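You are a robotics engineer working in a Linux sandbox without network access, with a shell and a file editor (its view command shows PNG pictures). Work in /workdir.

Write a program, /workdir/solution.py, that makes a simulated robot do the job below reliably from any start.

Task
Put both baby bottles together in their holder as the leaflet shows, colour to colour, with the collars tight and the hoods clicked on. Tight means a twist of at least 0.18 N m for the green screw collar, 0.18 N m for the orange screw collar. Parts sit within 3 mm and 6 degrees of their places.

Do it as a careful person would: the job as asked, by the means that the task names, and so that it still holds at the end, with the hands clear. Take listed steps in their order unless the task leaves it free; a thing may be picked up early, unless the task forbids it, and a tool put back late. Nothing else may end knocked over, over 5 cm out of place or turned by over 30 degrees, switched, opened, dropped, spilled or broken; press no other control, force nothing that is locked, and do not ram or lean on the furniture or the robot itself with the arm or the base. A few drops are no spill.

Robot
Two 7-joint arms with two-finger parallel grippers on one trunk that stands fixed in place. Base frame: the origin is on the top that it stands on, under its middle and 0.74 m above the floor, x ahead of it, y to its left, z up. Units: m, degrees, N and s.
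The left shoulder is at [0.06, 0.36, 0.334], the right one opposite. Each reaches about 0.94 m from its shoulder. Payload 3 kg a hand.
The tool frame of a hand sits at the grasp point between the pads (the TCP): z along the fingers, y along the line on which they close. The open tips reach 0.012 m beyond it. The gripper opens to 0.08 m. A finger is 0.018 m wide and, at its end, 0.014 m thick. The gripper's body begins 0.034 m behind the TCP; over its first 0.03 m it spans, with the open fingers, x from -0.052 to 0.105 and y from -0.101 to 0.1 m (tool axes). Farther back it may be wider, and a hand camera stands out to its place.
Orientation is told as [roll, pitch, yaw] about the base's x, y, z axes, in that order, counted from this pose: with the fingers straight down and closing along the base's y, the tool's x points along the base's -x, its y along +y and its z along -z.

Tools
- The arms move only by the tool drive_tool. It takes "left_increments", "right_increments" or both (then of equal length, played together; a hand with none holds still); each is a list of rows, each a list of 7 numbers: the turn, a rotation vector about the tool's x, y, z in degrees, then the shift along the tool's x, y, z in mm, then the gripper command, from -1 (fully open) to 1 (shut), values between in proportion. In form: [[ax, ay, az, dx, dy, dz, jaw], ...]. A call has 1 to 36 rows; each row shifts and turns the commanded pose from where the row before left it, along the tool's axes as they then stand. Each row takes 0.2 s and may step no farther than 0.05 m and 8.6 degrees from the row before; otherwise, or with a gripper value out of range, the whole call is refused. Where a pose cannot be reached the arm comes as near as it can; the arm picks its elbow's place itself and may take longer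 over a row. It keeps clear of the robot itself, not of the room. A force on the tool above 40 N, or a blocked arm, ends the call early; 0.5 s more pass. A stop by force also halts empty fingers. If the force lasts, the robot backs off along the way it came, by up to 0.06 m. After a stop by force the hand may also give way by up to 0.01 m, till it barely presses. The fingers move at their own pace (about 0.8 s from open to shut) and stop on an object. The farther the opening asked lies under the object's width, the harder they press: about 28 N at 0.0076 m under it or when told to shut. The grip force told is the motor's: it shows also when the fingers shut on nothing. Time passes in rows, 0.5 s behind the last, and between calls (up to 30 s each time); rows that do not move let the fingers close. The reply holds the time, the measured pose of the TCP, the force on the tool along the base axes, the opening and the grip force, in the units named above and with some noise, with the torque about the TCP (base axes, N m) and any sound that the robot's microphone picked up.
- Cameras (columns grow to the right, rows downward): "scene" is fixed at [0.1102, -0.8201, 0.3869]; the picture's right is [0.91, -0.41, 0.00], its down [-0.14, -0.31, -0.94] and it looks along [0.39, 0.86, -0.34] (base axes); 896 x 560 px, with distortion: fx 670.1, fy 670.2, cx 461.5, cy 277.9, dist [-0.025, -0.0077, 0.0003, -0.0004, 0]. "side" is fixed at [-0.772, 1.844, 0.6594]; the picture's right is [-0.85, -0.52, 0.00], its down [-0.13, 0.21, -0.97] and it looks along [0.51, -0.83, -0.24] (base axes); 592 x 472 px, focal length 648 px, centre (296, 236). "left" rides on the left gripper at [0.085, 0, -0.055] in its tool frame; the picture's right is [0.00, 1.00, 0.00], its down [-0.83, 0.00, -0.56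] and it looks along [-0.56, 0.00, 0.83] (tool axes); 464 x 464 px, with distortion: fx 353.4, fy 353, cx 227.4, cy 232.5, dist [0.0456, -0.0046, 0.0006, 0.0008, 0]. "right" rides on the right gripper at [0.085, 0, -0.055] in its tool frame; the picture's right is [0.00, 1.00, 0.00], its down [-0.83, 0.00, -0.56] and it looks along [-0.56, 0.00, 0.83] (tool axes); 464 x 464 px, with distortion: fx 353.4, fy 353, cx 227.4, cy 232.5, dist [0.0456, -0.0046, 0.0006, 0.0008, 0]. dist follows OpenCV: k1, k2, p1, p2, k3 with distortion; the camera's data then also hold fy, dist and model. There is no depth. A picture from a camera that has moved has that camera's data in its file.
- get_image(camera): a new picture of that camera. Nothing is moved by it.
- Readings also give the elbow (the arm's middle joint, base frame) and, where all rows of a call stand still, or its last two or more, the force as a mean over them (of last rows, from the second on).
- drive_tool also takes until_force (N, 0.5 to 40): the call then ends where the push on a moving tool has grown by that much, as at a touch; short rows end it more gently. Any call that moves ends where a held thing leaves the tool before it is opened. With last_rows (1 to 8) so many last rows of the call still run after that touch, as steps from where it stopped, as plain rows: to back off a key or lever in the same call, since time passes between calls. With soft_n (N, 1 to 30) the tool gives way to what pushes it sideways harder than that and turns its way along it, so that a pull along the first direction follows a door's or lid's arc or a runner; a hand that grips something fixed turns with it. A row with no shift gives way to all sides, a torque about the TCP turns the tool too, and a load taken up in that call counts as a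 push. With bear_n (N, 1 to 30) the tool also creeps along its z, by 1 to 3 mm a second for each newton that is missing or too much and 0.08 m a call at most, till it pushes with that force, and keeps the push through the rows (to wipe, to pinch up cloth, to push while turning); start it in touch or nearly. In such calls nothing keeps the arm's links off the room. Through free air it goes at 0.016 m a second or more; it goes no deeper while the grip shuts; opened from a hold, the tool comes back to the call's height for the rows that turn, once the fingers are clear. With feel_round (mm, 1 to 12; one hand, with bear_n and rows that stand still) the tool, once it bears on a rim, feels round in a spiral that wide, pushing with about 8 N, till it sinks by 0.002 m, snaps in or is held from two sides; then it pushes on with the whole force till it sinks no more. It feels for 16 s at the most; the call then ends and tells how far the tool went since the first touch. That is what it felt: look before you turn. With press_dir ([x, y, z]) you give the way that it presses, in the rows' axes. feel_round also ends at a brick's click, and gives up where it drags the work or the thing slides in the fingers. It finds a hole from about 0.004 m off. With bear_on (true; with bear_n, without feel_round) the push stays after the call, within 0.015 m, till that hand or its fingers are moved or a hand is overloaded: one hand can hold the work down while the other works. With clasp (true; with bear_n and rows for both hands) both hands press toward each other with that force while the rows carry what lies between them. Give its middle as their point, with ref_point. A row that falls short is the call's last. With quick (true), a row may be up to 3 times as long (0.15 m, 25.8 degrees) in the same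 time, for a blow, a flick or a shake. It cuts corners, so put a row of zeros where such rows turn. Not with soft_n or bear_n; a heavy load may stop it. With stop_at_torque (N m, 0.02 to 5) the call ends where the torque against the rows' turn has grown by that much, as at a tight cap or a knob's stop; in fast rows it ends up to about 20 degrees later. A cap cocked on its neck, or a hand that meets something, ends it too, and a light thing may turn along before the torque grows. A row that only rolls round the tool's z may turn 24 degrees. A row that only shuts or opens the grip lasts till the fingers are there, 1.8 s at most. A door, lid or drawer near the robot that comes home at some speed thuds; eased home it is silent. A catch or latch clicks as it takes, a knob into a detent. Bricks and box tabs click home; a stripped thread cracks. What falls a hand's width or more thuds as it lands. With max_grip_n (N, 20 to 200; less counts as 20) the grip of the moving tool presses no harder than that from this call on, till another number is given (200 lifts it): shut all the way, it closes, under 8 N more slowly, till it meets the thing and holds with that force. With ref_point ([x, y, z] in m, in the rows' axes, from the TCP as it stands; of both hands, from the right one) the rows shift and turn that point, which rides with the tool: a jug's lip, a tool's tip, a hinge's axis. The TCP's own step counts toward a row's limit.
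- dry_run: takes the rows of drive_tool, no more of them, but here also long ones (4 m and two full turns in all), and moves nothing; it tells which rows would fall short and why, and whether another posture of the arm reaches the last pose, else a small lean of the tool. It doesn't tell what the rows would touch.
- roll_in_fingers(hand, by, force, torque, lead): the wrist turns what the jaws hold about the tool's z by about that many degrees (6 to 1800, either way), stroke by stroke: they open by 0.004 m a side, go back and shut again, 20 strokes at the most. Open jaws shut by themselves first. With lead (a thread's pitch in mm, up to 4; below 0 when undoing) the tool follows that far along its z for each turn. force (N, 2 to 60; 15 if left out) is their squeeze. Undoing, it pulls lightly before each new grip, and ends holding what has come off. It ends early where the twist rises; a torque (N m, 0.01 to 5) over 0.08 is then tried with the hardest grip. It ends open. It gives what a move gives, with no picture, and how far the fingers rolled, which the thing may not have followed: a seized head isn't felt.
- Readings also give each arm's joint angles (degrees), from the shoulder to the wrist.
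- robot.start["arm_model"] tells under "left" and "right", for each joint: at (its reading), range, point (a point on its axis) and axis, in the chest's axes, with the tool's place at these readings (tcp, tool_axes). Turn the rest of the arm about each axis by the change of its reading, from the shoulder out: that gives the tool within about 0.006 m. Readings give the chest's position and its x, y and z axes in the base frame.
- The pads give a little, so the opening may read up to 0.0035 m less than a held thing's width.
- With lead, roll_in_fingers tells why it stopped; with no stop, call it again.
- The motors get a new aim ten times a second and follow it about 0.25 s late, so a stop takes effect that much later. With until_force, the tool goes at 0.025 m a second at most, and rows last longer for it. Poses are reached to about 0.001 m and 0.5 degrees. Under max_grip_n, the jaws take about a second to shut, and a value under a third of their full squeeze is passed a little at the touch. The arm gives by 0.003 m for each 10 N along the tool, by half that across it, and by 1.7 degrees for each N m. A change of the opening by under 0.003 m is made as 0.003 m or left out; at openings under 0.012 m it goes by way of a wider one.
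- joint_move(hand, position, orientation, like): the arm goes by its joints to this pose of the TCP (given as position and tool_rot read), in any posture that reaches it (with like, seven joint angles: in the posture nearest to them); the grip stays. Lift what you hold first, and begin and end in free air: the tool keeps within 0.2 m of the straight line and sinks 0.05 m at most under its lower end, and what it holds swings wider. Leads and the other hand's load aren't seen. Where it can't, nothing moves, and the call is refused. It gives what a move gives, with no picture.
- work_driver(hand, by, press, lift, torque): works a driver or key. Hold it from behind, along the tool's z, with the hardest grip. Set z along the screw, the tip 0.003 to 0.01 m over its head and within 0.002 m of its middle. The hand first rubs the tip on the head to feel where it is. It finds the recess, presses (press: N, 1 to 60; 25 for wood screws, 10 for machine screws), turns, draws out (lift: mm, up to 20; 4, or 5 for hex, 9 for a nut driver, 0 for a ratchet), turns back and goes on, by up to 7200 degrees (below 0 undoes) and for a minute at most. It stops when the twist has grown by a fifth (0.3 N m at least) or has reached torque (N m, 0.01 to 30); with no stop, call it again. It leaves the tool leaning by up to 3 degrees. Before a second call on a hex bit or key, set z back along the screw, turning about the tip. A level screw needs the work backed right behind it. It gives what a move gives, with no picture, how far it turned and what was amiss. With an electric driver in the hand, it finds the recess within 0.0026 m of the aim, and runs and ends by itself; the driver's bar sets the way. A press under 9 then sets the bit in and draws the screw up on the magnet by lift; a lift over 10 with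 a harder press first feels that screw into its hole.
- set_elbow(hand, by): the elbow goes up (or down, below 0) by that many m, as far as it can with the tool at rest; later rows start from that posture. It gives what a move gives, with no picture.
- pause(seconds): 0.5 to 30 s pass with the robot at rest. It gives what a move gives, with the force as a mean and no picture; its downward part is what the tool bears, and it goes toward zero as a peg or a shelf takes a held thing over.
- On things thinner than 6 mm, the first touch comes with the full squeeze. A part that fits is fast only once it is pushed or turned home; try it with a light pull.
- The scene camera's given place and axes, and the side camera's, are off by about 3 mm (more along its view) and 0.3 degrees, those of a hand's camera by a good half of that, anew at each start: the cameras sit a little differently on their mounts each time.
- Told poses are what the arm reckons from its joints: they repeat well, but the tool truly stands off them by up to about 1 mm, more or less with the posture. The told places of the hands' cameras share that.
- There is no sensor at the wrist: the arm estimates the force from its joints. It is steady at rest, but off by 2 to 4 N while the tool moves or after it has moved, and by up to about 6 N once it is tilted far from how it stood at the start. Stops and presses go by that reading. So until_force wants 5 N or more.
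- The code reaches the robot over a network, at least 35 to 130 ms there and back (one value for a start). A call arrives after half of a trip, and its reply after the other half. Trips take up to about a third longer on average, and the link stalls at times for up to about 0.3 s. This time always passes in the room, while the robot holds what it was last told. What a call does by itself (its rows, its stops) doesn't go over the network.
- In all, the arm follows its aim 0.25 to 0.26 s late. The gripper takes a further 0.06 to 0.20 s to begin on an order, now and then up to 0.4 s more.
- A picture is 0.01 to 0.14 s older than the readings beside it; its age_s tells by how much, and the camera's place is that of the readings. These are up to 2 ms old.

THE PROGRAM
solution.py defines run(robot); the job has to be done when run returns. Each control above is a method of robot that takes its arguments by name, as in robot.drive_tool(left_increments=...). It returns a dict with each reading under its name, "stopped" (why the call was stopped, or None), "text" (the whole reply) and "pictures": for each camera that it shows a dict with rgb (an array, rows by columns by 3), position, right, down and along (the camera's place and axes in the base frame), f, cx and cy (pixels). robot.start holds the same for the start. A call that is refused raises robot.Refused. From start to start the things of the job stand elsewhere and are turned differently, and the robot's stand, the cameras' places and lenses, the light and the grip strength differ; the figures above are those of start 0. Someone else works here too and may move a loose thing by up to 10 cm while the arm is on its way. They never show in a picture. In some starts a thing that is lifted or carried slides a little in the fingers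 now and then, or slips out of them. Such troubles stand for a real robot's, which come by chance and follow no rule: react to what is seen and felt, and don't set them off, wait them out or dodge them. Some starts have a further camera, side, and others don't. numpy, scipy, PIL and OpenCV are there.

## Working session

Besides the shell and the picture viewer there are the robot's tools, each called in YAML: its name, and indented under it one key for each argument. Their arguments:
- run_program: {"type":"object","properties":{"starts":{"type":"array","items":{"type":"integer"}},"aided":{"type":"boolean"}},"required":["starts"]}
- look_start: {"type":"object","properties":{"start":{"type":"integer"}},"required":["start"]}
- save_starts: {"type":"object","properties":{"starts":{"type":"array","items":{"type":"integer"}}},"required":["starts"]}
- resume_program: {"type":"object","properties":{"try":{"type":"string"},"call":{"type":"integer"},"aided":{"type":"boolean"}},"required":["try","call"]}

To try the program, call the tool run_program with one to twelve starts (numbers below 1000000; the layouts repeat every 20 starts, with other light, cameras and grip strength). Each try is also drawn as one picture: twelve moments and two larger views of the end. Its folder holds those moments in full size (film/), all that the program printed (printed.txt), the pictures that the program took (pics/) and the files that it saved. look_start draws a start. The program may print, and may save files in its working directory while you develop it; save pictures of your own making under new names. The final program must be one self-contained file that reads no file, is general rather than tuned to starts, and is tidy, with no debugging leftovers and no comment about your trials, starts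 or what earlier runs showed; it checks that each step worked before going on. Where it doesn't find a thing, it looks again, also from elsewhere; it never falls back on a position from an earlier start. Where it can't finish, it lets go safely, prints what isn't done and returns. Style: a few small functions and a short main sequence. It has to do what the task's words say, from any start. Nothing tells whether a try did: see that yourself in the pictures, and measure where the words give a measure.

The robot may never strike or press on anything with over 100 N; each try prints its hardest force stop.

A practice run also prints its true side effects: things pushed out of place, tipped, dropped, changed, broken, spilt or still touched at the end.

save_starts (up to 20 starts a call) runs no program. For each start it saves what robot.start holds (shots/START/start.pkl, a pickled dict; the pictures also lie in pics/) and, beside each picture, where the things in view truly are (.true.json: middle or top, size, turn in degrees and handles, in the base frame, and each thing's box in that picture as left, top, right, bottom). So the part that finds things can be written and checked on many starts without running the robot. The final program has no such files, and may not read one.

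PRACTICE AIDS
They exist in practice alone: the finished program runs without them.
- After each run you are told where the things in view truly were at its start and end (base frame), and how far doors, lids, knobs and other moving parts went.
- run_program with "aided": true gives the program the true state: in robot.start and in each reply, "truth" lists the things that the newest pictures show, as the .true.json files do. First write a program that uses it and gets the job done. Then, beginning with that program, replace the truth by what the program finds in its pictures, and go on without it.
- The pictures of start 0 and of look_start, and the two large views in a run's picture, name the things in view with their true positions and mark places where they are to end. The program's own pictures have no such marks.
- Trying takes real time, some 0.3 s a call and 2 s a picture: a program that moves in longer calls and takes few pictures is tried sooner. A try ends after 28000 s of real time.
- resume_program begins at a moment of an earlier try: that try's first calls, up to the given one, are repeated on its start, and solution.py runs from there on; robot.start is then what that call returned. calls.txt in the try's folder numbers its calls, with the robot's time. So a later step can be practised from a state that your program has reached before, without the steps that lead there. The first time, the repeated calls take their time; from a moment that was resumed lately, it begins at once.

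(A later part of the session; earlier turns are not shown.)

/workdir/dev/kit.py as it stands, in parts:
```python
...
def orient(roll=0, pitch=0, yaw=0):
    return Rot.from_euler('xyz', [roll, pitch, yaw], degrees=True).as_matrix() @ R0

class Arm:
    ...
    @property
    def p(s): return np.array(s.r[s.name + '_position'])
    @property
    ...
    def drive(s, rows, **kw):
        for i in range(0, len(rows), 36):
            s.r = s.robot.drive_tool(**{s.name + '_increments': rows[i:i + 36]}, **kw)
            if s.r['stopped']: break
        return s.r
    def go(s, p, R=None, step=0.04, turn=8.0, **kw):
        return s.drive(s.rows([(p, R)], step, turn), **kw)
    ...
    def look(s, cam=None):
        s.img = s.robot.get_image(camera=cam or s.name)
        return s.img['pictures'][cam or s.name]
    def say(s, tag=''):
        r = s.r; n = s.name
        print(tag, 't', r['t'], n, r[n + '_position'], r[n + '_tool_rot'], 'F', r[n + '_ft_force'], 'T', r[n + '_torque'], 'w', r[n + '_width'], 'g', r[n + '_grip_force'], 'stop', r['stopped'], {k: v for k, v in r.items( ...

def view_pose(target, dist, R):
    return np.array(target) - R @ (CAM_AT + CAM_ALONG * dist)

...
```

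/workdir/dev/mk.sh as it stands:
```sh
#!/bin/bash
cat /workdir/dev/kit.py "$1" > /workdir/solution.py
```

View /tmp/m.png

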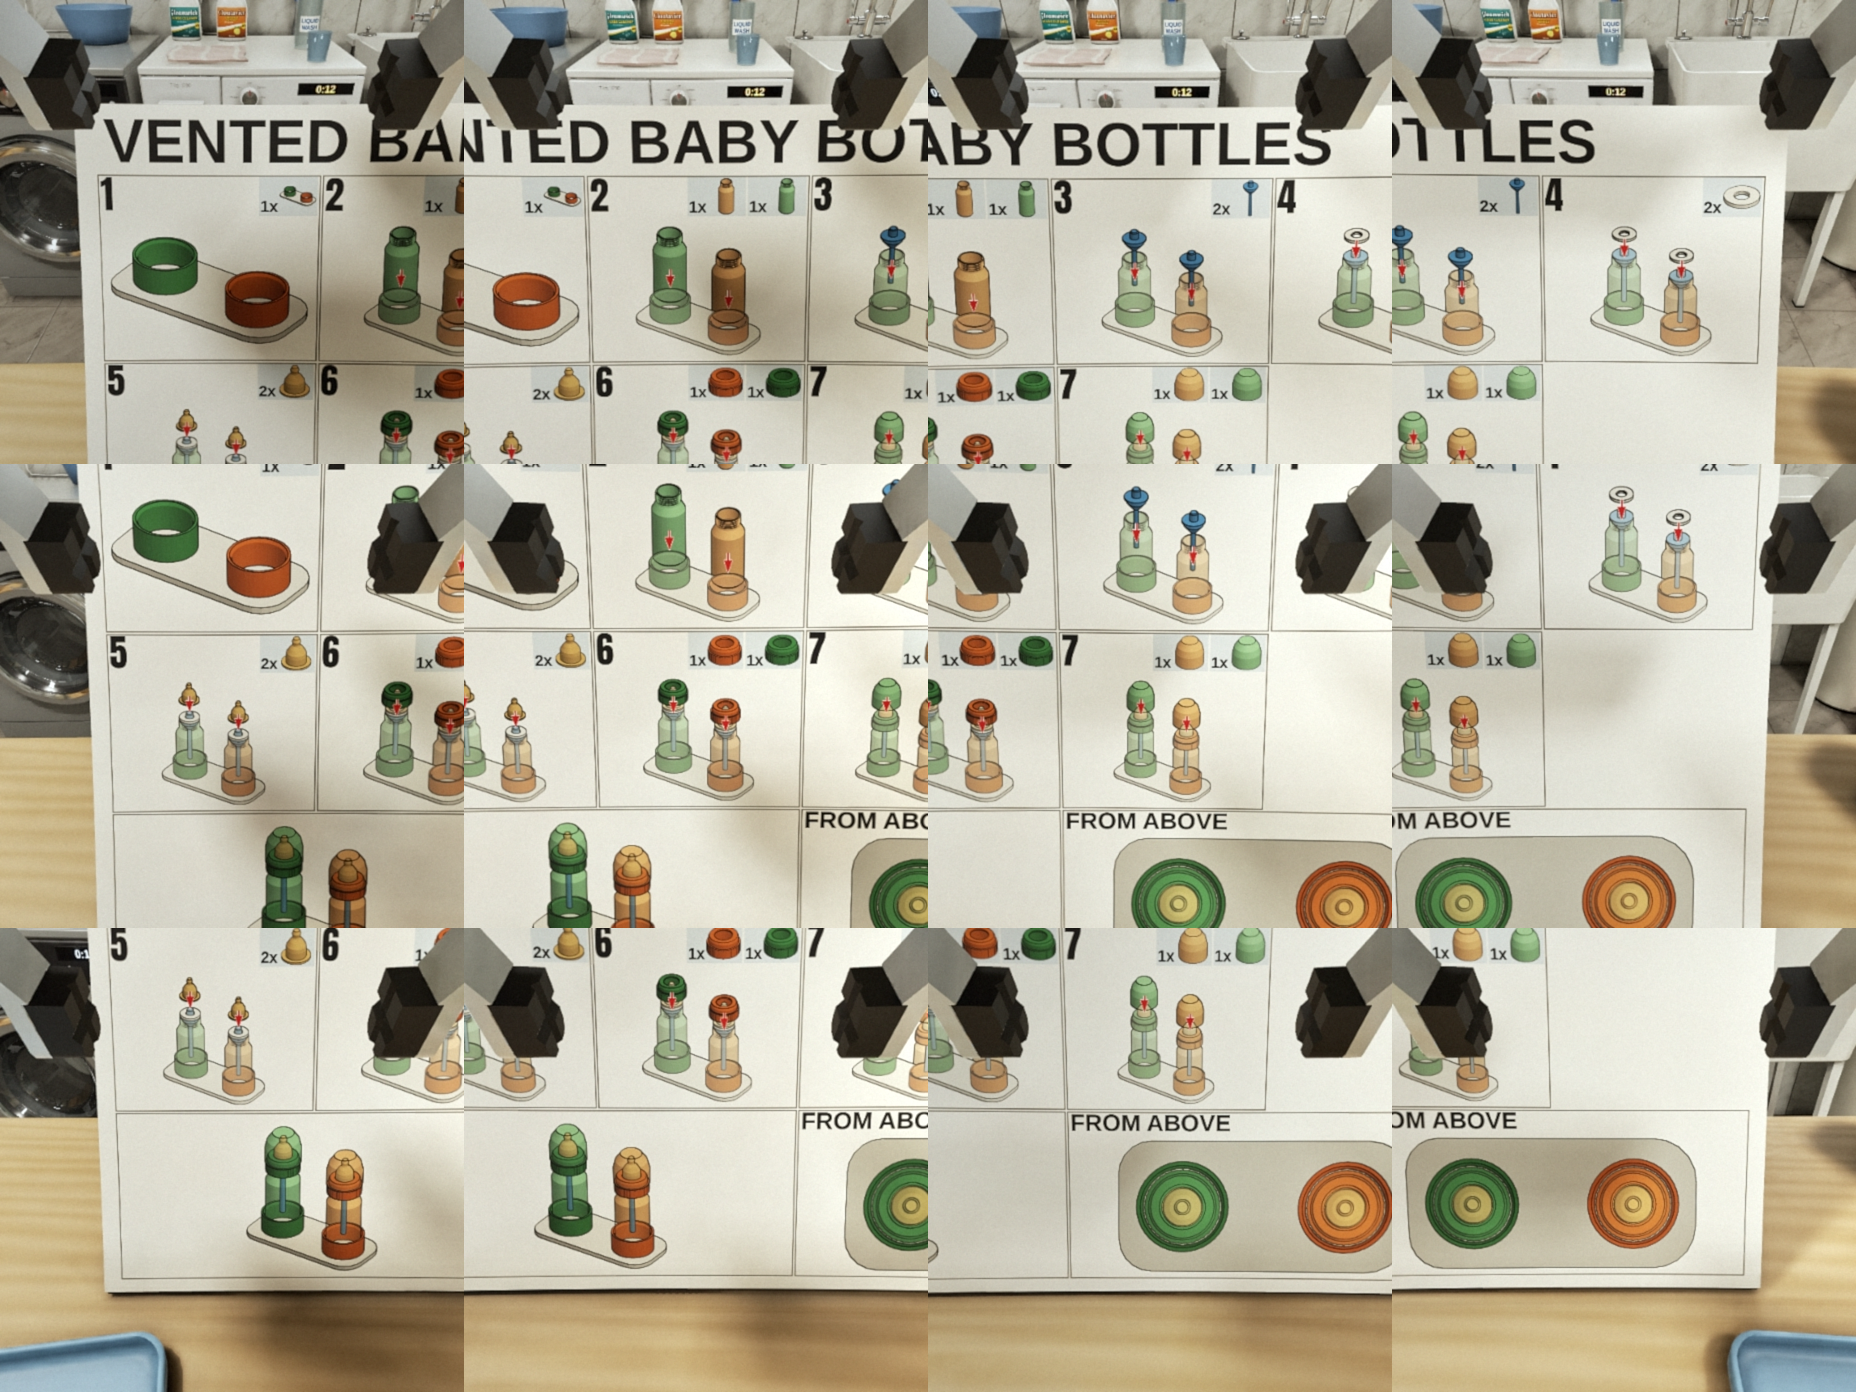

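View /tmp/m2.png

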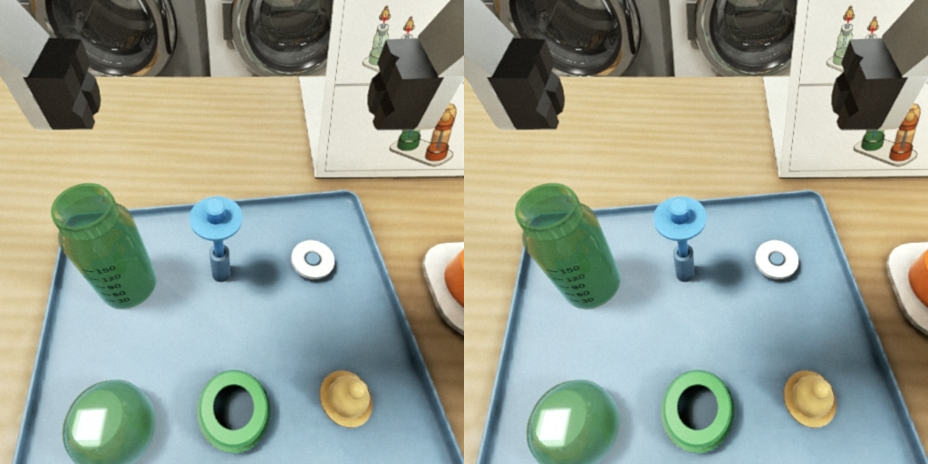

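```bash
cd /workdir; cat > dev/e2.py <<'EOF'

def dry(A, p, R, via=None):
    way = ([(via, R)] if via is not None else []) + [(p, R)]
    rows = A.rows(way, step=4, turn=170)
    r = A.robot.dry_run(**{A.name + '_increments': rows})
    return r

def run(robot):
    L, Rr = Arm(robot, 'left'), Arm(robot, 'right')
    L.go([0.4, 0.36, 0.2], orient())
    L.say()
    first = True
    for p in ([0.244, 0.351, 0.025], [0.235, 0.436, 0.03]):
        for pitch in (0, 15):
            for yaw in (0, 90, -90, -170):
                R = Rot.from_euler('y', pitch, degrees=True).as_matrix() @ orient(0, 0, yaw)
                r = dry(L, p, R, via=[p[0] + 0.1, p[1], 0.1])
                if first: print(r); first = False
                print(p, pitch, yaw, r['text'][:420])
EOF
dev/mk.sh dev/e2.py
```

```text
(no output)
```

run_program:
  starts: [0]

```text
start 0: the program ran to its end; ended at 3 s after 17 calls; force stops 0; side effects: none; picture: runs/004_start0/film.png
truly, at the start (base frame, m): twin bottle holder middle [0.347, 0.075, 0.019], turned 92.0 degrees; green baby bottle middle [0.35, 0.448, 0.062], turned -84.0 degrees; blue vent tube middle [0.359, 0.363, 0.056], turned -84.0 degrees; white vent ring middle [0.368, 0.279, 0.015], turned -84.0 degrees; baby bottle teat middle [0.253, 0.267, 0.023], turned -84.0 degrees; orange baby bottle middle [0.361, -0.365, 0.062], turned -93.0 degrees; blue vent tube middle [0.365, -0.28, 0.056], turned -93.0 degrees; white vent ring middle [0.369, -0.195, 0.015], turned -93.0 degrees; baby bottle teat middle [0.254, -0.19, 0.023], turned -93.0 degrees; green screw collar middle [0.244, 0.351, 0.017], turned -84.0 degrees; green teat hood middle [0.235, 0.436, 0.029], turned -84.0 degrees; orange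 screw collar middle [0.25, -0.275, 0.017], turned -93.0 degrees; orange teat hood middle [0.246, -0.36, 0.029], turned -93.0 degrees; teal t-shirt middle [0.563, -0.361, 0.032], its own corners (two of the hem, then the upper outer ends) [[0.484, -0.365, 0.001], [0.556, -0.357, 0.001], [0.612, -0.459, 0.001], [0.508, -0.284, 0.001]], the middle of its top edge [0.647, -0.383, 0.005], 21% lying open; baby bottle leaflet middle [0.575, 0.05, 0.133], turned -90.0 degrees; first bottle tray middle [0.299, 0.357, 0.022], turned -84.0 degrees
truly, at the end (base frame, m): twin bottle holder middle [0.347, 0.075, 0.019], turned 92.0 degrees; green baby bottle middle [0.35, 0.448, 0.062], turned -84.0 degrees; blue vent tube middle [0.359, 0.363, 0.056], turned -84.0 degrees; white vent ring middle [0.368, 0.279, 0.015], turned -84.0 degrees; baby bottle teat middle [0.253, 0.267, 0.023], turned -84.0 degrees; orange baby bottle middle [0.361, -0.365, 0.062], turned -93.0 degrees; blue vent tube middle [0.365, -0.28, 0.056], turned -93.0 degrees; white vent ring middle [0.369, -0.195, 0.015], turned -93.0 degrees; baby bottle teat middle [0.254, -0.19, 0.023], turned -93.0 degrees; green screw collar middle [0.244, 0.351, 0.017], turned -84.0 degrees; green teat hood middle [0.235, 0.436, 0.029], turned -84.0 degrees; orange screw collar middle [0.25, -0.275, 0.017], turned -93.0 degrees; orange teat hood middle [0.246, -0.36, 0.029], turned -93.0 degrees; first bottle tray middle [0.299, 0.357, 0.022], turned -84.0 degrees; teal t-shirt middle [0.563, -0.361, 0.032], its own corners (two of the hem, then the upper outer ends) [[0.484, -0.365, 0.001], [0.556, -0.357, 0.001], [0.612, -0.459, 0.001], [0.508, -0.284, 0.001]], the middle of its top edge [0.647, -0.383, 0.005],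 21% lying open; baby bottle leaflet middle [0.575, 0.05, 0.133], turned -90.0 degrees
e base axes)
[0.244, 0.351, 0.025] 0 -170 left hand would fall short: row 3 (row 3: joint 4, 7 at its end (1 is at the shoulder); short by 0.104 m and 0.0 degrees; another posture of the arm reaches the last pose)
[0.244, 0.351, 0.025] 15 0 left hand would fall short: row 2 (row 2: the arm would meet the robot's body; short by 0.007 m and 0.0 degrees; no clear posture reaches the last pose from here; it does with the tool turned by [-10.0, 11.0, 3.0] degrees about the base axes)
[0.244, 0.351, 0.025] 15 90 left hand would fall short: row 2 (row 2: the arm would meet the robot's body; short by 0.005 m and 0.0 degrees; no clear posture reaches the last pose from here; it does with the tool turned by [-10.0, 11.0, 3.0] degrees about the base axes)
[0.244, 0.351, 0.025] 15 -90 left hand would fall short: row 2 (row 2: the arm would meet the robot's body; short by 0.005 m and 0.0 degrees; no clear posture reaches the last pose from here; it does with the tool turned by [0.0, 15.0, 0.0] degrees about the base axes)
[0.244, 0.351, 0.025] 15 -170 left hand would fall short: row 3 (row 3: joint 4, 7 at its end (1 is at the shoulder); short by 0.018 m and 0.0 degrees; another posture of the arm reaches the last pose)
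[0.235, 0.436, 0.03] 0 0 left hand would fall short: row 2 (row 2: joint 4 at its end (1 is at the shoulder); short by 0.068 m and 0.0 degrees; no clear posture reaches the last pose from here; it does with the tool turned by [-15.0, 0.0, 0.0] degrees about the base axes)
[0.235, 0.436, 0.03] 0 90 left hand would fall short: row 2 (row 2: joint 4 at its end (1 is at the shoulder); short by 0.068 m and 0.0 degrees; no clear posture reaches the last pose from here; it does with the tool turned by [-15.0, 0.0, 0.0] degrees about the base axes)
[0.235, 0.436, 0.03] 0 -90 left hand would fall short: row 2 (row 2: joint 4 at its end (1 is at the shoulder); short by 0.068 m and 0.0 degrees; another posture of the arm reaches the last pose)
[0.235, 0.436, 0.03] 0 -170 left hand would fall short: row 3 (row 3: the arm would meet the robot's body; short by 0.116 m and 0.0 degrees; another posture of the arm reaches the last pose)
[0.235, 0.436, 0.03] 15 0 every row is in reach
[0.235, 0.436, 0.03] 15 90 every row is in reach
[0.235, 0.436, 0.03] 15 -90 every row is in reach
[0.235, 0.436, 0.03] 15 -170 left hand would fall short: row 3 (row 3: the arm would meet the robot's body; short by 0.057 m and 0.0 degrees; another posture of the arm reaches the last pose)
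```

```bash
cd /workdir; head -c 2200 runs/004_start0/printed.txt; grep -E "hood|collar|teat \[" /tmp/all.txt | awk '{print}' | python3 -c "
import sys,re,math
o=[]
for l in sys.stdin:
    m=re.search(r'\[([^]]*)\]',l); x,y,z=map(float,m.group(1).split(','))
    o.append((round(math.hypot(x-.06,abs(y)-.36),3),l.split('[')[0].strip()[-12:],x,y))
o.sort()
print(o[:45])
"
```

```text
 t 1.4 left [0.3997, 0.3603, 0.2001] [-0.1, 0.0, 0.0] F [0.6, 0.1, 1.4] T [0.2, 0.04, -0.01] w 0.08 g 0.1 stop None {}
{'stopped': None, 'text': 'left hand would fall short: row 2 (row 2: joint 4 at its end (1 is at the shoulder); short by 0.073 m and 0.0 degrees; no clear posture reaches the last pose from here; it does with the tool turned by [-21.0, 21.0, 0.0] degrees about the base axes)', 'left hand would fall short': 'row 2 (row 2: joint 4 at its end (1 is at the shoulder); short by 0.073 m and 0.0 degrees; no clear posture reaches the last pose from here; it does with the tool turned by [-21.0, 21.0, 0.0] degrees about the base axes)', 'pictures': {}}
[0.244, 0.351, 0.025] 0 0 left hand would fall short: row 2 (row 2: joint 4 at its end (1 is at the shoulder); short by 0.073 m and 0.0 degrees; no clear posture reaches the last pose from here; it does with the tool turned by [-21.0, 21.0, 0.0] degrees about the base axes)
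[0.244, 0.351, 0.025] 0 90 left hand would fall short: row 2 (row 2: joint 4 at its end (1 is at the shoulder); short by 0.073 m and 0.0 degrees; no clear posture reaches the last pose from here; it does with the tool turned by [-21.0, 21.0, 0.0] degrees about the base axes)
[0.244, 0.351, 0.025] 0 -90 left hand would fall short: row 2 (row 2: joint 4 at its end (1 is at the shoulder); short by 0.073 m and 0.0 degrees; no clear posture reaches the last pose from here; it does with the tool turned by [0.0, 30.0, 0.0] degrees about the base axes)
[0.244, 0.351, 0.025] 0 -170 left hand would fall short: row 3 (row 3: joint 4, 7 at its end (1 is at the shoulder); short by 0.104 m and 0.0 degrees; another posture of the arm reaches the last pose)
[0.244, 0.351, 0.025] 15 0 left hand would fall short: row 2 (row 2: the arm would meet the robot's body; short by 0.007 m and 0.0 degrees; no clear posture reaches the last pose from here; it does with the tool turned by [-10.0, 11.0, 3.0] degrees about the base axes)
[0.244, 0.351, 0.025] 15 90 left hand would fall short: row 2 (row 2: the arm would meet the robot's body; short by 0.005 m and 0.0 degrees; no clear posture reaches the last pose from here; it does with the tool turned by [-10.0, 11.0,[(0.181, 'ge teat hood', 0.24, -0.34), (0.184, 'en teat hood', 0.244, 0.373), (0.184, 'screw collar', 0.244, 0.351), (0.186, 'ge teat hood', 0.246, -0.36), (0.188, 'en teat hood', 0.246, 0.386), (0.188, 'screw collar', 0.247, 0.381), (0.191, 'en teat hood', 0.235, 0.436), (0.191, 'en teat hood', 0.245, 0.407), (0.191, 'screw collar', 0.247, 0.322), (0.192, 'ge teat hood', 0.252, -0.37), (0.192, 'screw collar', 0.251, 0.383), (0.194, 'screw collar', 0.245, 0.301), (0.194, 'screw collar', 0.253, -0.38), (0.196, 'screw collar', 0.242, 0.288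), (0.199, 'screw collar', 0.257, -0.385), (0.202, ' bottle teat', 0.252, 0.296), (0.203, 'screw collar', 0.259, -0.319), (0.204, ' bottle teat', 0.255, -0.3), (0.204, 'ge teat hood', 0.259, -0.404), (0.204, 'screw collar', 0.25, -0.285), (0.206, ' bottle teat', 0.256, 0.298), (0.207, ' bottle teat', 0.257, -0.295), (0.208, 'screw collar', 0.25, -0.275), (0.21, 'screw collar', 0.242, -0.255), (0.211, 'en teat hood', 0.243, 0.466), (0.214, ' bottle teat', 0.253, 0.267), (0.215, 'en teat hood', 0.246, 0.468), (0.217, 'ge teat hood', 0.25, -0.465), (0.225, ' bottle teat', 0.248, 0.237), (0.227, ' bottle teat', 0.286, 0.343), (0.227, 'ge teat hood', 0.259, -0.47), (0.232, ' bottle teat', 0.289, 0.324), (0.233, ' bottle teat', 0.243, 0.216), (0.233, 'ge teat hood', 0.286, -0.415), (0.233, 'ge teat hood', 0.289, -0.405), (0.234, 'ge teat hood', 0.293, -0.342), (0.234, 'screw collar', 0.292, -0.33), (0.235, 'en teat hood', 0.291, 0.401), (0.235, 'ge teat hood', 0.292, -0.325), (0.236, ' bottle teat', 0.26, -0.234), (0.236, 'en teat hood', 0.294, 0.392), (0.236, 'ge teat hood', 0.294, -0.393), (0.236, 'ge teat hood', 0.296, -0.349), (0.237, 'screw collar', 0.294, -0.32), (0.237, 'screw collar', 0.295, 0.328)]
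```

```bash
cd /workdir; cat >> dev/kit.py <<'EOF'

def cam_pose(target, dist, az, el):
    """Pose for the camera looking at target along azimuth az, el degrees below level."""
    R = orient(0, el - 56, az)
    return view_pose(target, dist, R), R
EOF
cat > dev/e3.py <<'EOF'

def run(robot):
    L, Rr = Arm(robot, 'left'), Arm(robot, 'right')
    def shot(A, t, d, az, el, lift=0.12):
        p, R = cam_pose(t, d, az, el)
        if lift:
            A.drive(A.rows([([*A.p[:2], max(A.p[2], 0.22)], None), ([*p[:2], max(p[2], 0.22)], R)]))
        A.go(p, R); A.say(str((t, az, el))); A.look()
    Rr.go([0.4, -0.25, 0.3])
    L.go([0.4, 0.3, 0.3])
    shot(L, [0.347, 0.075, 0.03], 0.22, 0, 86)
    shot(L, [0.347, 0.075, 0.03], 0.2, -90, 45)
    shot(L, [0.359, 0.363, 0.08], 0.18, 180, 5)
    shot(L, [0.368, 0.279, 0.015], 0.15, 170, 30)
    shot(L, [0.35, 0.448, 0.09], 0.17, 180, 5)
    L.go([*L.p[:2], 0.3])
    L.go([0.45, 0.5, 0.3], orient(0, 0, 90))
    L.go([0.45, 0.5, 0.3], orient(0, 0, 0))
    shot(Rr, [0.253, 0.267, 0.03], 0.15, 90, 15)
    shot(Rr, [0.244, 0.351, 0.02], 0.17, 105, 25)
    shot(Rr, [0.235, 0.436, 0.03], 0.2, 105, 20)
    Rr.go([*Rr.p[:2], 0.25])
    Rr.go([0.4, -0.2, 0.25], orient(0, 0, 0))
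    shot(Rr, [0.25, -0.275, 0.02], 0.16, 0, 86)
    shot(Rr, [0.254, -0.19, 0.02], 0.16, 0, 86)
    shot(Rr, [0.246, -0.36, 0.03], 0.17, 0, 86)
    shot(Rr, [0.369, -0.195, 0.02], 0.2, 0, 86)
EOF
dev/mk.sh dev/e3.py
cat > dev/mont.py <<'EOF'
import sys,cv2,glob,numpy as np,os
# usage: mont.py run pattern cols [scale] [first] [last]
run=sorted(glob.glob(f'/workdir/runs/*{sys.argv[1]}*'))[-1] if sys.argv[1]!='last' else sorted(glob.glob('/workdir/runs/*'))[-1]
import re
fs=[f for f in sorted(glob.glob(run+'/pics/*.png')) if re.search(sys.argv[2],os.path.basename(f)) and not os.path.basename(f).startswith('000')]
cols=int(sys.argv[3]); sc=float(sys.argv[4]) if len(sys.argv)>4 else 1
if len(sys.argv)>5: fs=fs[int(sys.argv[5]):(int(sys.argv[6]) if len(sys.argv)>6 else None)]
ims=[]
for f in fs:
    im=cv2.imread(f)
    if 'left' in f[-12:] or 'right' in f[-12:]: im=im[::-1,::-1]
    im=cv2.resize(im,None,fx=sc,fy=sc,interpolation=cv2.INTER_AREA if sc<1 else cv2.INTER_CUBIC)
    cv2.putText(im,os.path.basename(f)[:-4],(3,14),0,0.5,(0,0,255),1); ims.append(im)
h=max(i.shape[0] for i in ims); w=max(i.shape[1] for i in ims)
ims=[cv2.copyMakeBorder(i,0,h-i.shape[0],0,w-i.shape[1],0) for i in ims]
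while len(ims)%cols: ims.append(np.zeros_like(ims[0]))
cv2.imwrite('/tmp/m.png',np.vstack([np.hstack(ims[k:k+cols]) for k in range(0,len(ims),cols)]))
print(run,len(fs))
EOF
```

```text
(no output)
```

run_program:
  starts: [0]

```text
start 0: the program ran to its end; ended at 61 s after 43 calls; force stops 0; side effects: none; picture: runs/005_start0/film.png
truly, at the start (base frame, m): twin bottle holder middle [0.347, 0.075, 0.019], turned 92.0 degrees; green baby bottle middle [0.35, 0.448, 0.062], turned -84.0 degrees; blue vent tube middle [0.359, 0.363, 0.056], turned -84.0 degrees; white vent ring middle [0.368, 0.279, 0.015], turned -84.0 degrees; baby bottle teat middle [0.253, 0.267, 0.023], turned -84.0 degrees; orange baby bottle middle [0.361, -0.365, 0.062], turned -93.0 degrees; blue vent tube middle [0.365, -0.28, 0.056], turned -93.0 degrees; white vent ring middle [0.369, -0.195, 0.015], turned -93.0 degrees; baby bottle teat middle [0.254, -0.19, 0.023], turned -93.0 degrees; green screw collar middle [0.244, 0.351, 0.017], turned -84.0 degrees; green teat hood middle [0.235, 0.436, 0.029], turned -84.0 degrees; orange screw collar middle [0.25, -0.275, 0.017], turned -93.0 degrees; orange teat hood middle [0.246, -0.36, 0.029], turned -93.0 degrees; teal t-shirt middle [0.563, -0.361, 0.032], its own corners (two of the hem, then the upper outer ends) [[0.484, -0.365, 0.001], [0.556, -0.357, 0.001], [0.612, -0.459, 0.001], [0.508, -0.284, 0.001]], the middle of its top edge [0.647, -0.383, 0.005], 21% lying open; baby bottle leaflet middle [0.575, 0.05, 0.133], turned -90.0 degrees; first bottle tray middle [0.299, 0.357, 0.022], turned -84.0 degrees
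truly, at the end (base frame, m): twin bottle holder middle [0.347, 0.075, 0.019], turned 92.0 degrees; green baby bottle middle [0.35, 0.448, 0.062], turned -84.0 degrees; blue vent tube middle [0.359, 0.363, 0.056], turned -84.0 degrees; white vent ring middle [0.368, 0.279, 0.015], turned -84.0 degrees; baby bottle teat middle [0.253, 0.267, 0.023], turned -84.0 degrees; orange baby bottle middle [0.361, -0.365, 0.062], turned -93.0 degrees; blue vent tube middle [0.365, -0.28, 0.056], turned -93.0 degrees; white vent ring middle [0.369, -0.195, 0.015], turned -93.0 degrees; baby bottle teat middle [0.254, -0.19, 0.023], turned -93.0 degrees; green screw collar middle [0.244, 0.351, 0.017], turned -84.0 degrees; green teat hood middle [0.235, 0.436, 0.029], turned -84.0 degrees; orange screw collar middle [0.21, -0.31, 0.017], turned -90.0 degrees; orange teat hood middle [0.246, -0.36, 0.029], turned -93.0 degrees; second bottle tray middle [0.305, -0.277, 0.022], turned -93.0 degrees; teal t-shirt middle [0.563, -0.361, 0.032], its own corners (two of the hem, then the upper outer ends) [[0.484, -0.365, 0.001], [0.556, -0.357, 0.001], [0.612, -0.459, 0.001], [0.508, -0.284, 0.001]], the middle of its top edge [0.647, -0.383, 0.005], 21% lying open; baby bottle leaflet middle [0.575, 0.05, 0.133], turned -90.0 degrees
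([0.347, 0.075, 0.03], 0, 86) t 6.3 left [0.3783, 0.0758, 0.1598] [0.1, 30.0, 0.1] F [1.8, 0.1, -2.7] T [0.13, 0.4, 0.06] w 0.08 g 0.0 stop None {}
([0.347, 0.075, 0.03], -90, 45) t 11.2 left [0.3462, 0.123, 0.1342] [0.0, -10.9, -89.7] F [0.0, 0.4, 0.7] T [-0.01, -0.1, -0.01] w 0.08 g 0.0 stop None {}
([0.359, 0.363, 0.08], 180, 5) t 16.4 left [0.4431, 0.3634, 0.1265] [-0.4, -51.1, -179.6] F [1.3, 1.0, -1.8] T [0.02, 0.44, 0.09] w 0.08 g 0.0 stop None {}
([0.368, 0.279, 0.015], 170, 30) t 19.9 left [0.397, 0.2741, 0.0777] [0.0, -26.0, 170.1] F [0.4, -0.5, -0.9] T [0.33, 0.09, 0.06] w 0.08 g 0.1 stop None {}
([0.35, 0.448, 0.09], 180, 5) t 23.6 left [0.4235, 0.4483, 0.1352] [-0.7, -51.1, -179.5] F [0.9, -0.8, -2.8] T [0.16, 0.57, -0.03] w 0.08 g 0.1 stop None {}
([0.253, 0.267, 0.03], 90, 15) t 34.2 right [0.2531, 0.2229, 0.083] [0.3, -41.0, 90.0] F [2.8, -1.8, 1.6] T [-0.1, 0.04, 0.2] w 0.08 g 0.1 stop None {}
([0.244, 0.351, 0.02], 105, 25) t 37.7 right [0.2581, 0.3008, 0.0883] [0.1, -31.2, 104.9] F [2.7, -1.9, 0.5] T [-0.03, 0.35, 0.21] w 0.08 g 0.0 stop None {}
([0.235, 0.436, 0.03], 105, 20) t 41.2 right [0.2559, 0.3529, 0.1041] [0.2, -36.4, 105.3] F [1.5, -3.0, 1.3] T [0.06, 0.08, 0.06] w 0.08 g 0.2 stop None {}
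([0.25, -0.275, 0.02], 0, 86) t 49.5 right [0.2841, -0.2763, 0.0897] [-0.6, 30.2, 0.0] F [1.4, -0.2, -0.4] T [0.09, 0.09, 0.01] w 0.08 g 0.0 stop None {}
([0.254, -0.19, 0.02], 0, 86) t 53.2 right [0.2887, -0.1902, 0.0894] [0.2, 30.2, 0.3] F [0.8, -0.1, 0.9] T [0.12, -0.04, 0.01] w 0.08 g 0.0 stop None {}
([0.246, -0.36, 0.03], 0, 86) t 57.0 right [0.2807, -0.3601, 0.1104] [-0.1, 30.1, 0.0] F [1.9, -2.0, 0.0] T [0.16, -0.01, -0.13] w 0.08 g 0.0 stop None {}
([0.369, -0.195, 0.02], 0, 86) t 60.7 right [0.4014, -0.1945, 0.1291] [0.3, 30.0, -0.2] F [0.3, -2.5, -0.1] T [0.34, -0.08, 0.11] w 0.08 g 0.1 stop None {}
```

```bash
cd /workdir; python3 dev/mont.py last 'left|right' 4; cut -c1-110 $(ls -d runs/* | tail -1)/printed.txt
```

```text
/workdir/runs/005_start0 12
([0.347, 0.075, 0.03], 0, 86) t 6.3 left [0.3783, 0.0758, 0.1598] [0.1, 30.0, 0.1] F [1.8, 0.1, -2.7] T [0.13,
([0.347, 0.075, 0.03], -90, 45) t 11.2 left [0.3462, 0.123, 0.1342] [0.0, -10.9, -89.7] F [0.0, 0.4, 0.7] T [-
([0.359, 0.363, 0.08], 180, 5) t 16.4 left [0.4431, 0.3634, 0.1265] [-0.4, -51.1, -179.6] F [1.3, 1.0, -1.8] T
([0.368, 0.279, 0.015], 170, 30) t 19.9 left [0.397, 0.2741, 0.0777] [0.0, -26.0, 170.1] F [0.4, -0.5, -0.9] T
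([0.35, 0.448, 0.09], 180, 5) t 23.6 left [0.4235, 0.4483, 0.1352] [-0.7, -51.1, -179.5] F [0.9, -0.8, -2.8] T
([0.253, 0.267, 0.03], 90, 15) t 34.2 right [0.2531, 0.2229, 0.083] [0.3, -41.0, 90.0] F [2.8, -1.8, 1.6] T [-
([0.244, 0.351, 0.02], 105, 25) t 37.7 right [0.2581, 0.3008, 0.0883] [0.1, -31.2, 104.9] F [2.7, -1.9, 0.5] T
([0.235, 0.436, 0.03], 105, 20) t 41.2 right [0.2559, 0.3529, 0.1041] [0.2, -36.4, 105.3] F [1.5, -3.0, 1.3] T
([0.25, -0.275, 0.02], 0, 86) t 49.5 right [0.2841, -0.2763, 0.0897] [-0.6, 30.2, 0.0] F [1.4, -0.2, -0.4] T [
([0.254, -0.19, 0.02], 0, 86) t 53.2 right [0.2887, -0.1902, 0.0894] [0.2, 30.2, 0.3] F [0.8, -0.1, 0.9] T [0.
([0.246, -0.36, 0.03], 0, 86) t 57.0 right [0.2807, -0.3601, 0.1104] [-0.1, 30.1, 0.0] F [1.9, -2.0, 0.0] T [0
([0.369, -0.195, 0.02], 0, 86) t 60.7 right [0.4014, -0.1945, 0.1291] [0.3, 30.0, -0.2] F [0.3, -2.5, -0.1] T 
```

View /tmp/m.png

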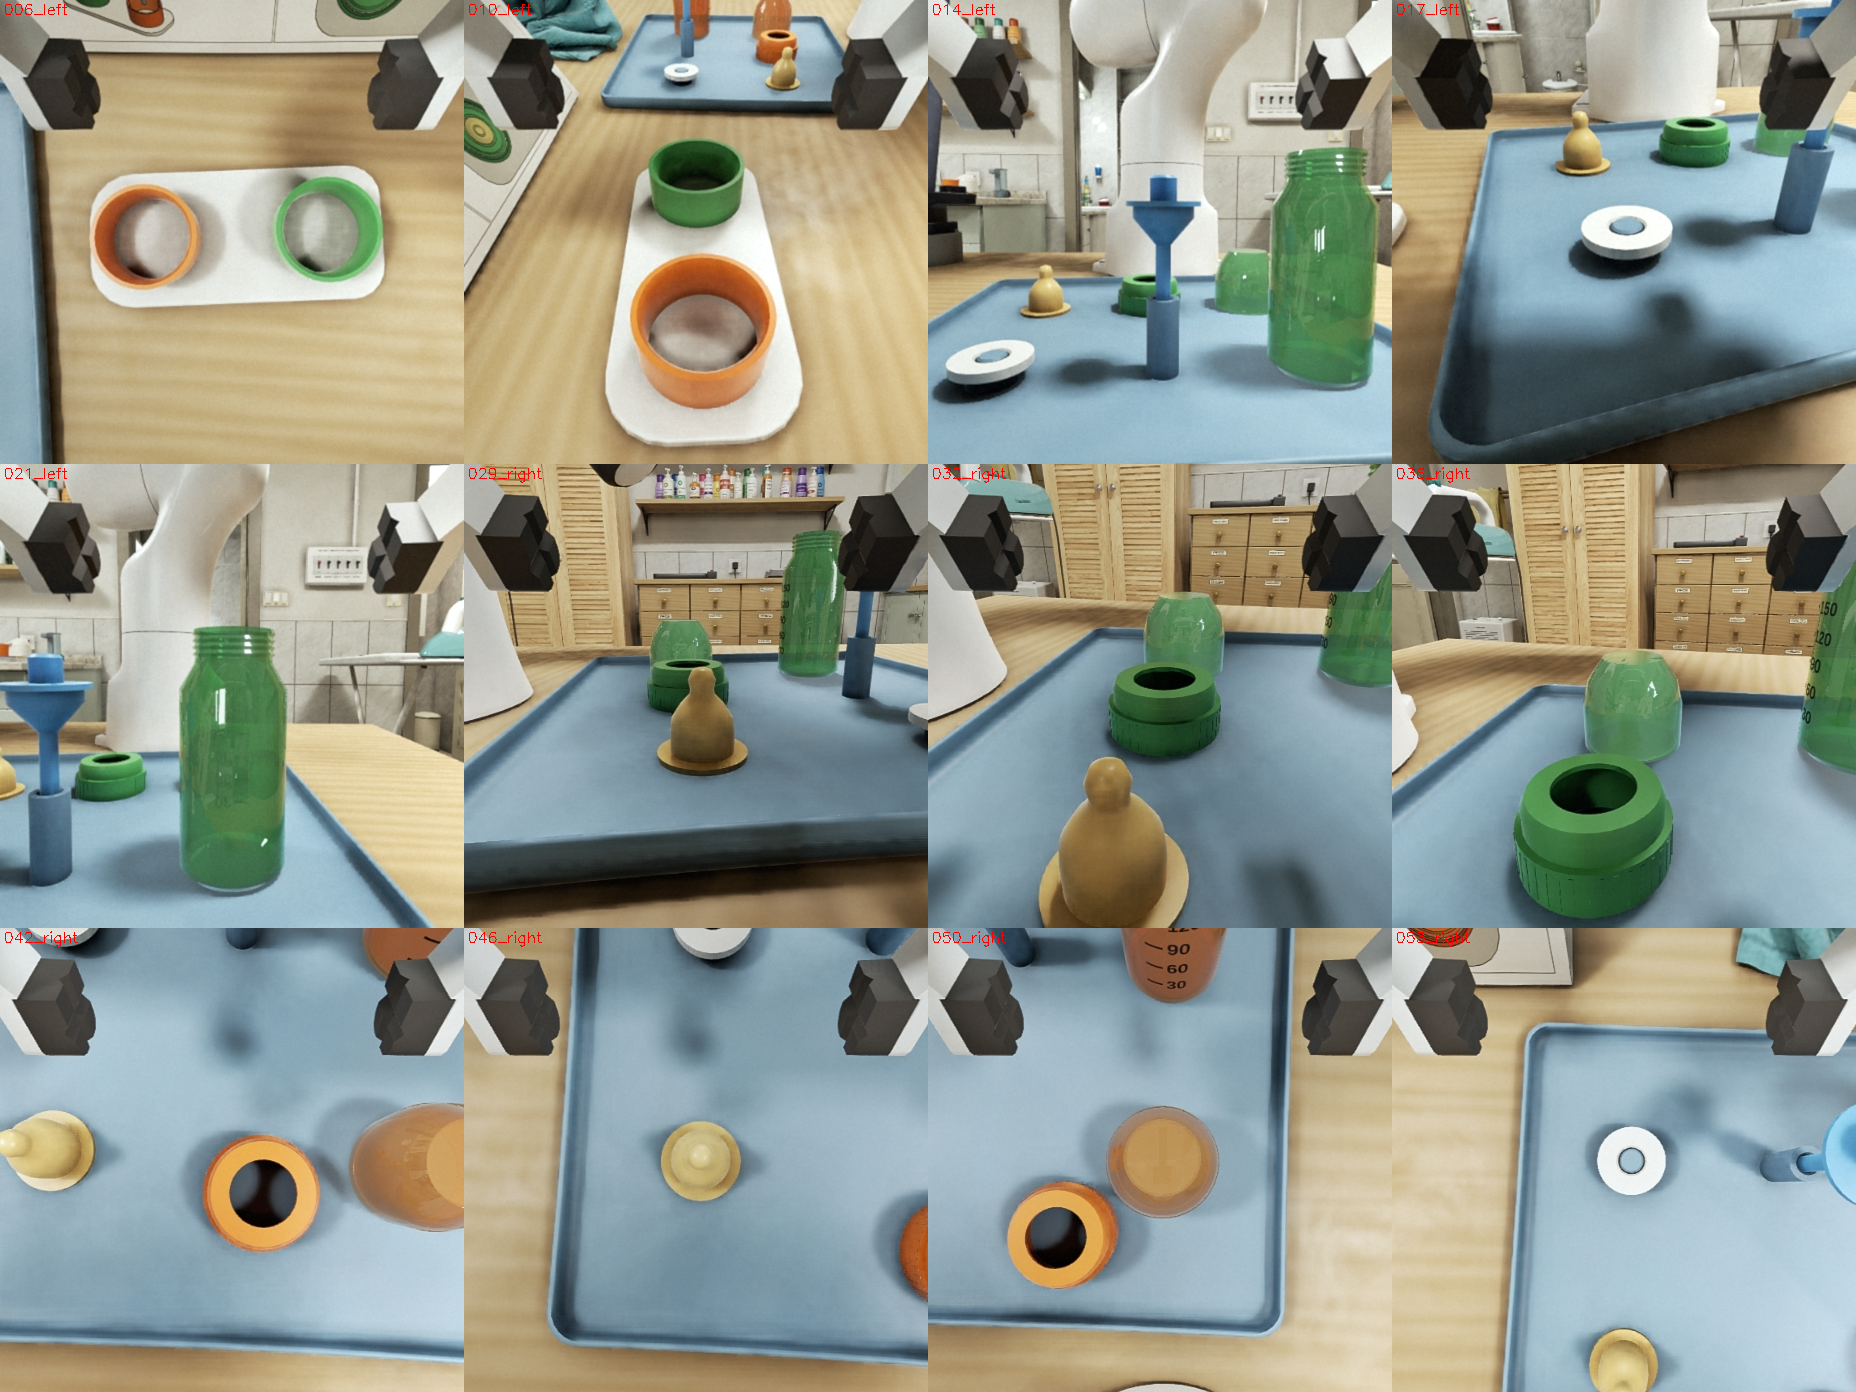

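```bash
cd /workdir; cat > dev/vis.py <<'EOF'
import numpy as np, cv2, json, glob
def load(path):
    c=json.load(open(path[:-4]+'.json')); c['rgb']=cv2.imread(path)[:,:,::-1].copy()
    return c
def project(c,P):
    P=np.asarray(P,float); d=P-np.array(c['position'])
    z=d@np.array(c['along']); x=d@np.array(c['right'])/z; y=d@np.array(c['down'])/z
    k1,k2,p1,p2,k3=c.get('dist',[0]*5); r2=x*x+y*y; g=1+k1*r2+k2*r2**2+k3*r2**3
    xd=x*g+2*p1*x*y+p2*(r2+2*x*x); yd=y*g+p1*(r2+2*y*y)+2*p2*x*y
    return np.stack([c['f']*xd+c['cx'],c.get('fy',c['f'])*yd+c['cy']],-1)
def rectify(c,xy,z0,z1,half,s=8):
    d=np.array(xy)-np.array(c['position'][:2]); d/=np.linalg.norm(d); u=np.array([d[1],-d[0]])
    U,Z=np.meshgrid(np.arange(-half,half,1/s),np.arange(z1,z0,-1/s))
    P=np.stack([xy[0]+U*u[0]/1000,xy[1]+U*u[1]/1000,Z/1000],-1)
    uv=project(c,P).astype(np.float32)
    im=cv2.remap(c['rgb'],uv[...,0],uv[...,1],cv2.INTER_CUBIC)[:,:,::-1].copy()
    for z in range(z0,z1,5):
        y=int((z1-z)*s); cv2.line(im,(0,y),(30,y),(0,0,255),1); cv2.putText(im,str(z),(0,y-2),0,0.4,(0,0,255),1)
        for x in range(-half//5*5,half,5): cv2.circle(im,(int((x+half)*s),y),1,(0,0,255) if x%10==0 else (255,255,255),-1)
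    return im
def topview(c,xy,z,half,s=8):
    X,Y=np.meshgrid(np.arange(-half,half,1/s),np.arange(-half,half,1/s))
    P=np.stack([xy[0]-Y/1000,xy[1]-X/1000,np.full_like(X,z)],-1)
    uv=project(c,P).astype(np.float32)
    im=cv2.remap(c['rgb'],uv[...,0],uv[...,1],cv2.INTER_CUBIC)[:,:,::-1].copy()
    for y in range(-half//5*5,half,5):
        for x in range(-half//5*5,half,5): cv2.circle(im,(int((x+half)*s),int((y+half)*s)),1 if (x,y)!=(0,0) else 3,(0,0,255) if x%10==0 and y%10==0 else (255,255,255),-1)
    return im
def hcat(ims):
    h=max(i.shape[0] for i in ims)
    return np.hstack([cv2.copyMakeBorder(i,0,h-i.shape[0],0,4,0) for i in ims])
def vcat(ims):
    w=max(i.shape[1] for i in ims)
    return np.vstack([cv2.copyMakeBorder(i,0,4,0,w-i.shape[1],0) for i in ims])
EOF
cd dev; python3 -c "
from vis import *
p='/workdir/runs/005_start0/pics/'
a=rectify(load(p+'021_left.png'),[0.35,0.448],-5,130,35)
b=rectify(load(p+'014_left.png'),[0.359,0.363],-5,130,25)
c=rectify(load(p+'029_right.png'),[0.253,0.267],-5,50,25)
d=rectify(load(p+'036_right.png'),[0.235,0.436],-10,60,35)
cv2.imwrite('/tmp/m.png',hcat([a,b,vcat([c,d])]))
"
```

```text
(no output)
```

View /tmp/m.png

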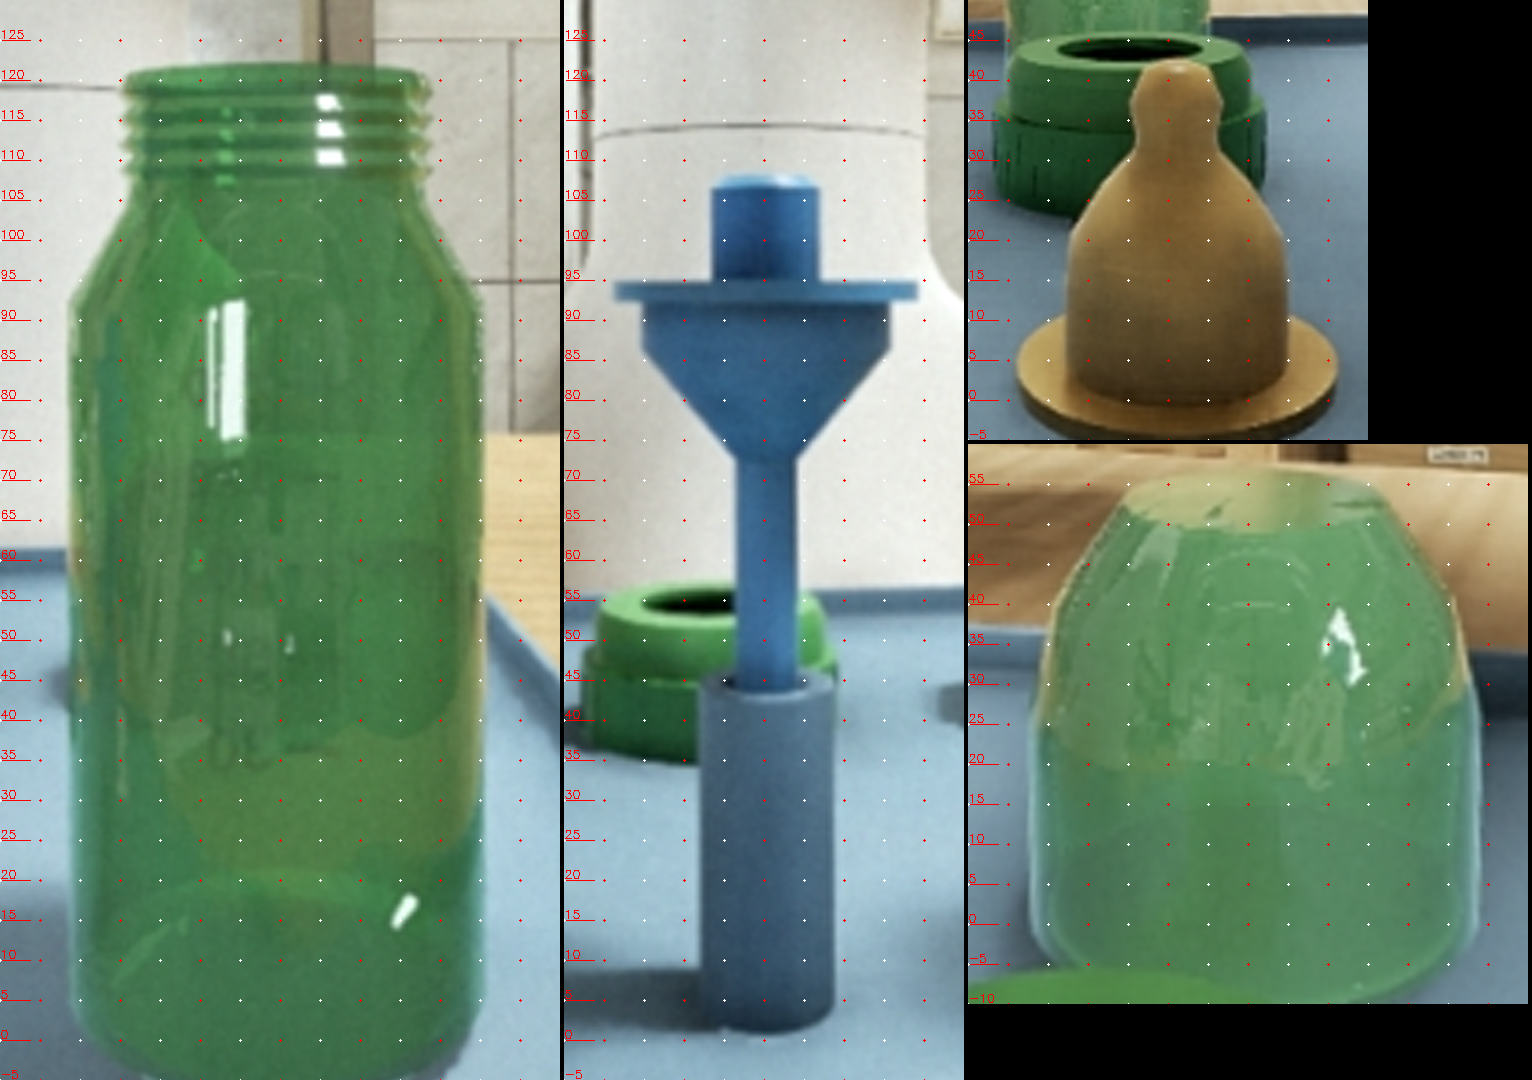

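```bash
cd /workdir/dev; python3 -c "
from vis import *
p='/workdir/runs/005_start0/pics/'
a=topview(load(p+'053_right.png'),[0.369,-0.195],0.0175,25)
b=topview(load(p+'050_right.png'),[0.21,-0.31],0.029,30,7)
c=rectify(load(p+'032_right.png'),[0.244,0.351],-10,40,30,7)
d=rectify(load(p+'017_left.png'),[0.368,0.279],-5,35,25)
e=topview(load(p+'006_left.png'),[0.347,0.075],0.038,100,5)[280:720]
f=cv2.resize(load(p+'053_right.png')['rgb'][::-1,::-1][0:140,0:140,::-1],None,fx=3.1,fy=3.1,interpolation=cv2.INTER_CUBIC)
cv2.imwrite('/tmp/m.png',vcat([hcat([a,b,c,d]),hcat([e,f])]))
"
```

```text
(no output)
```

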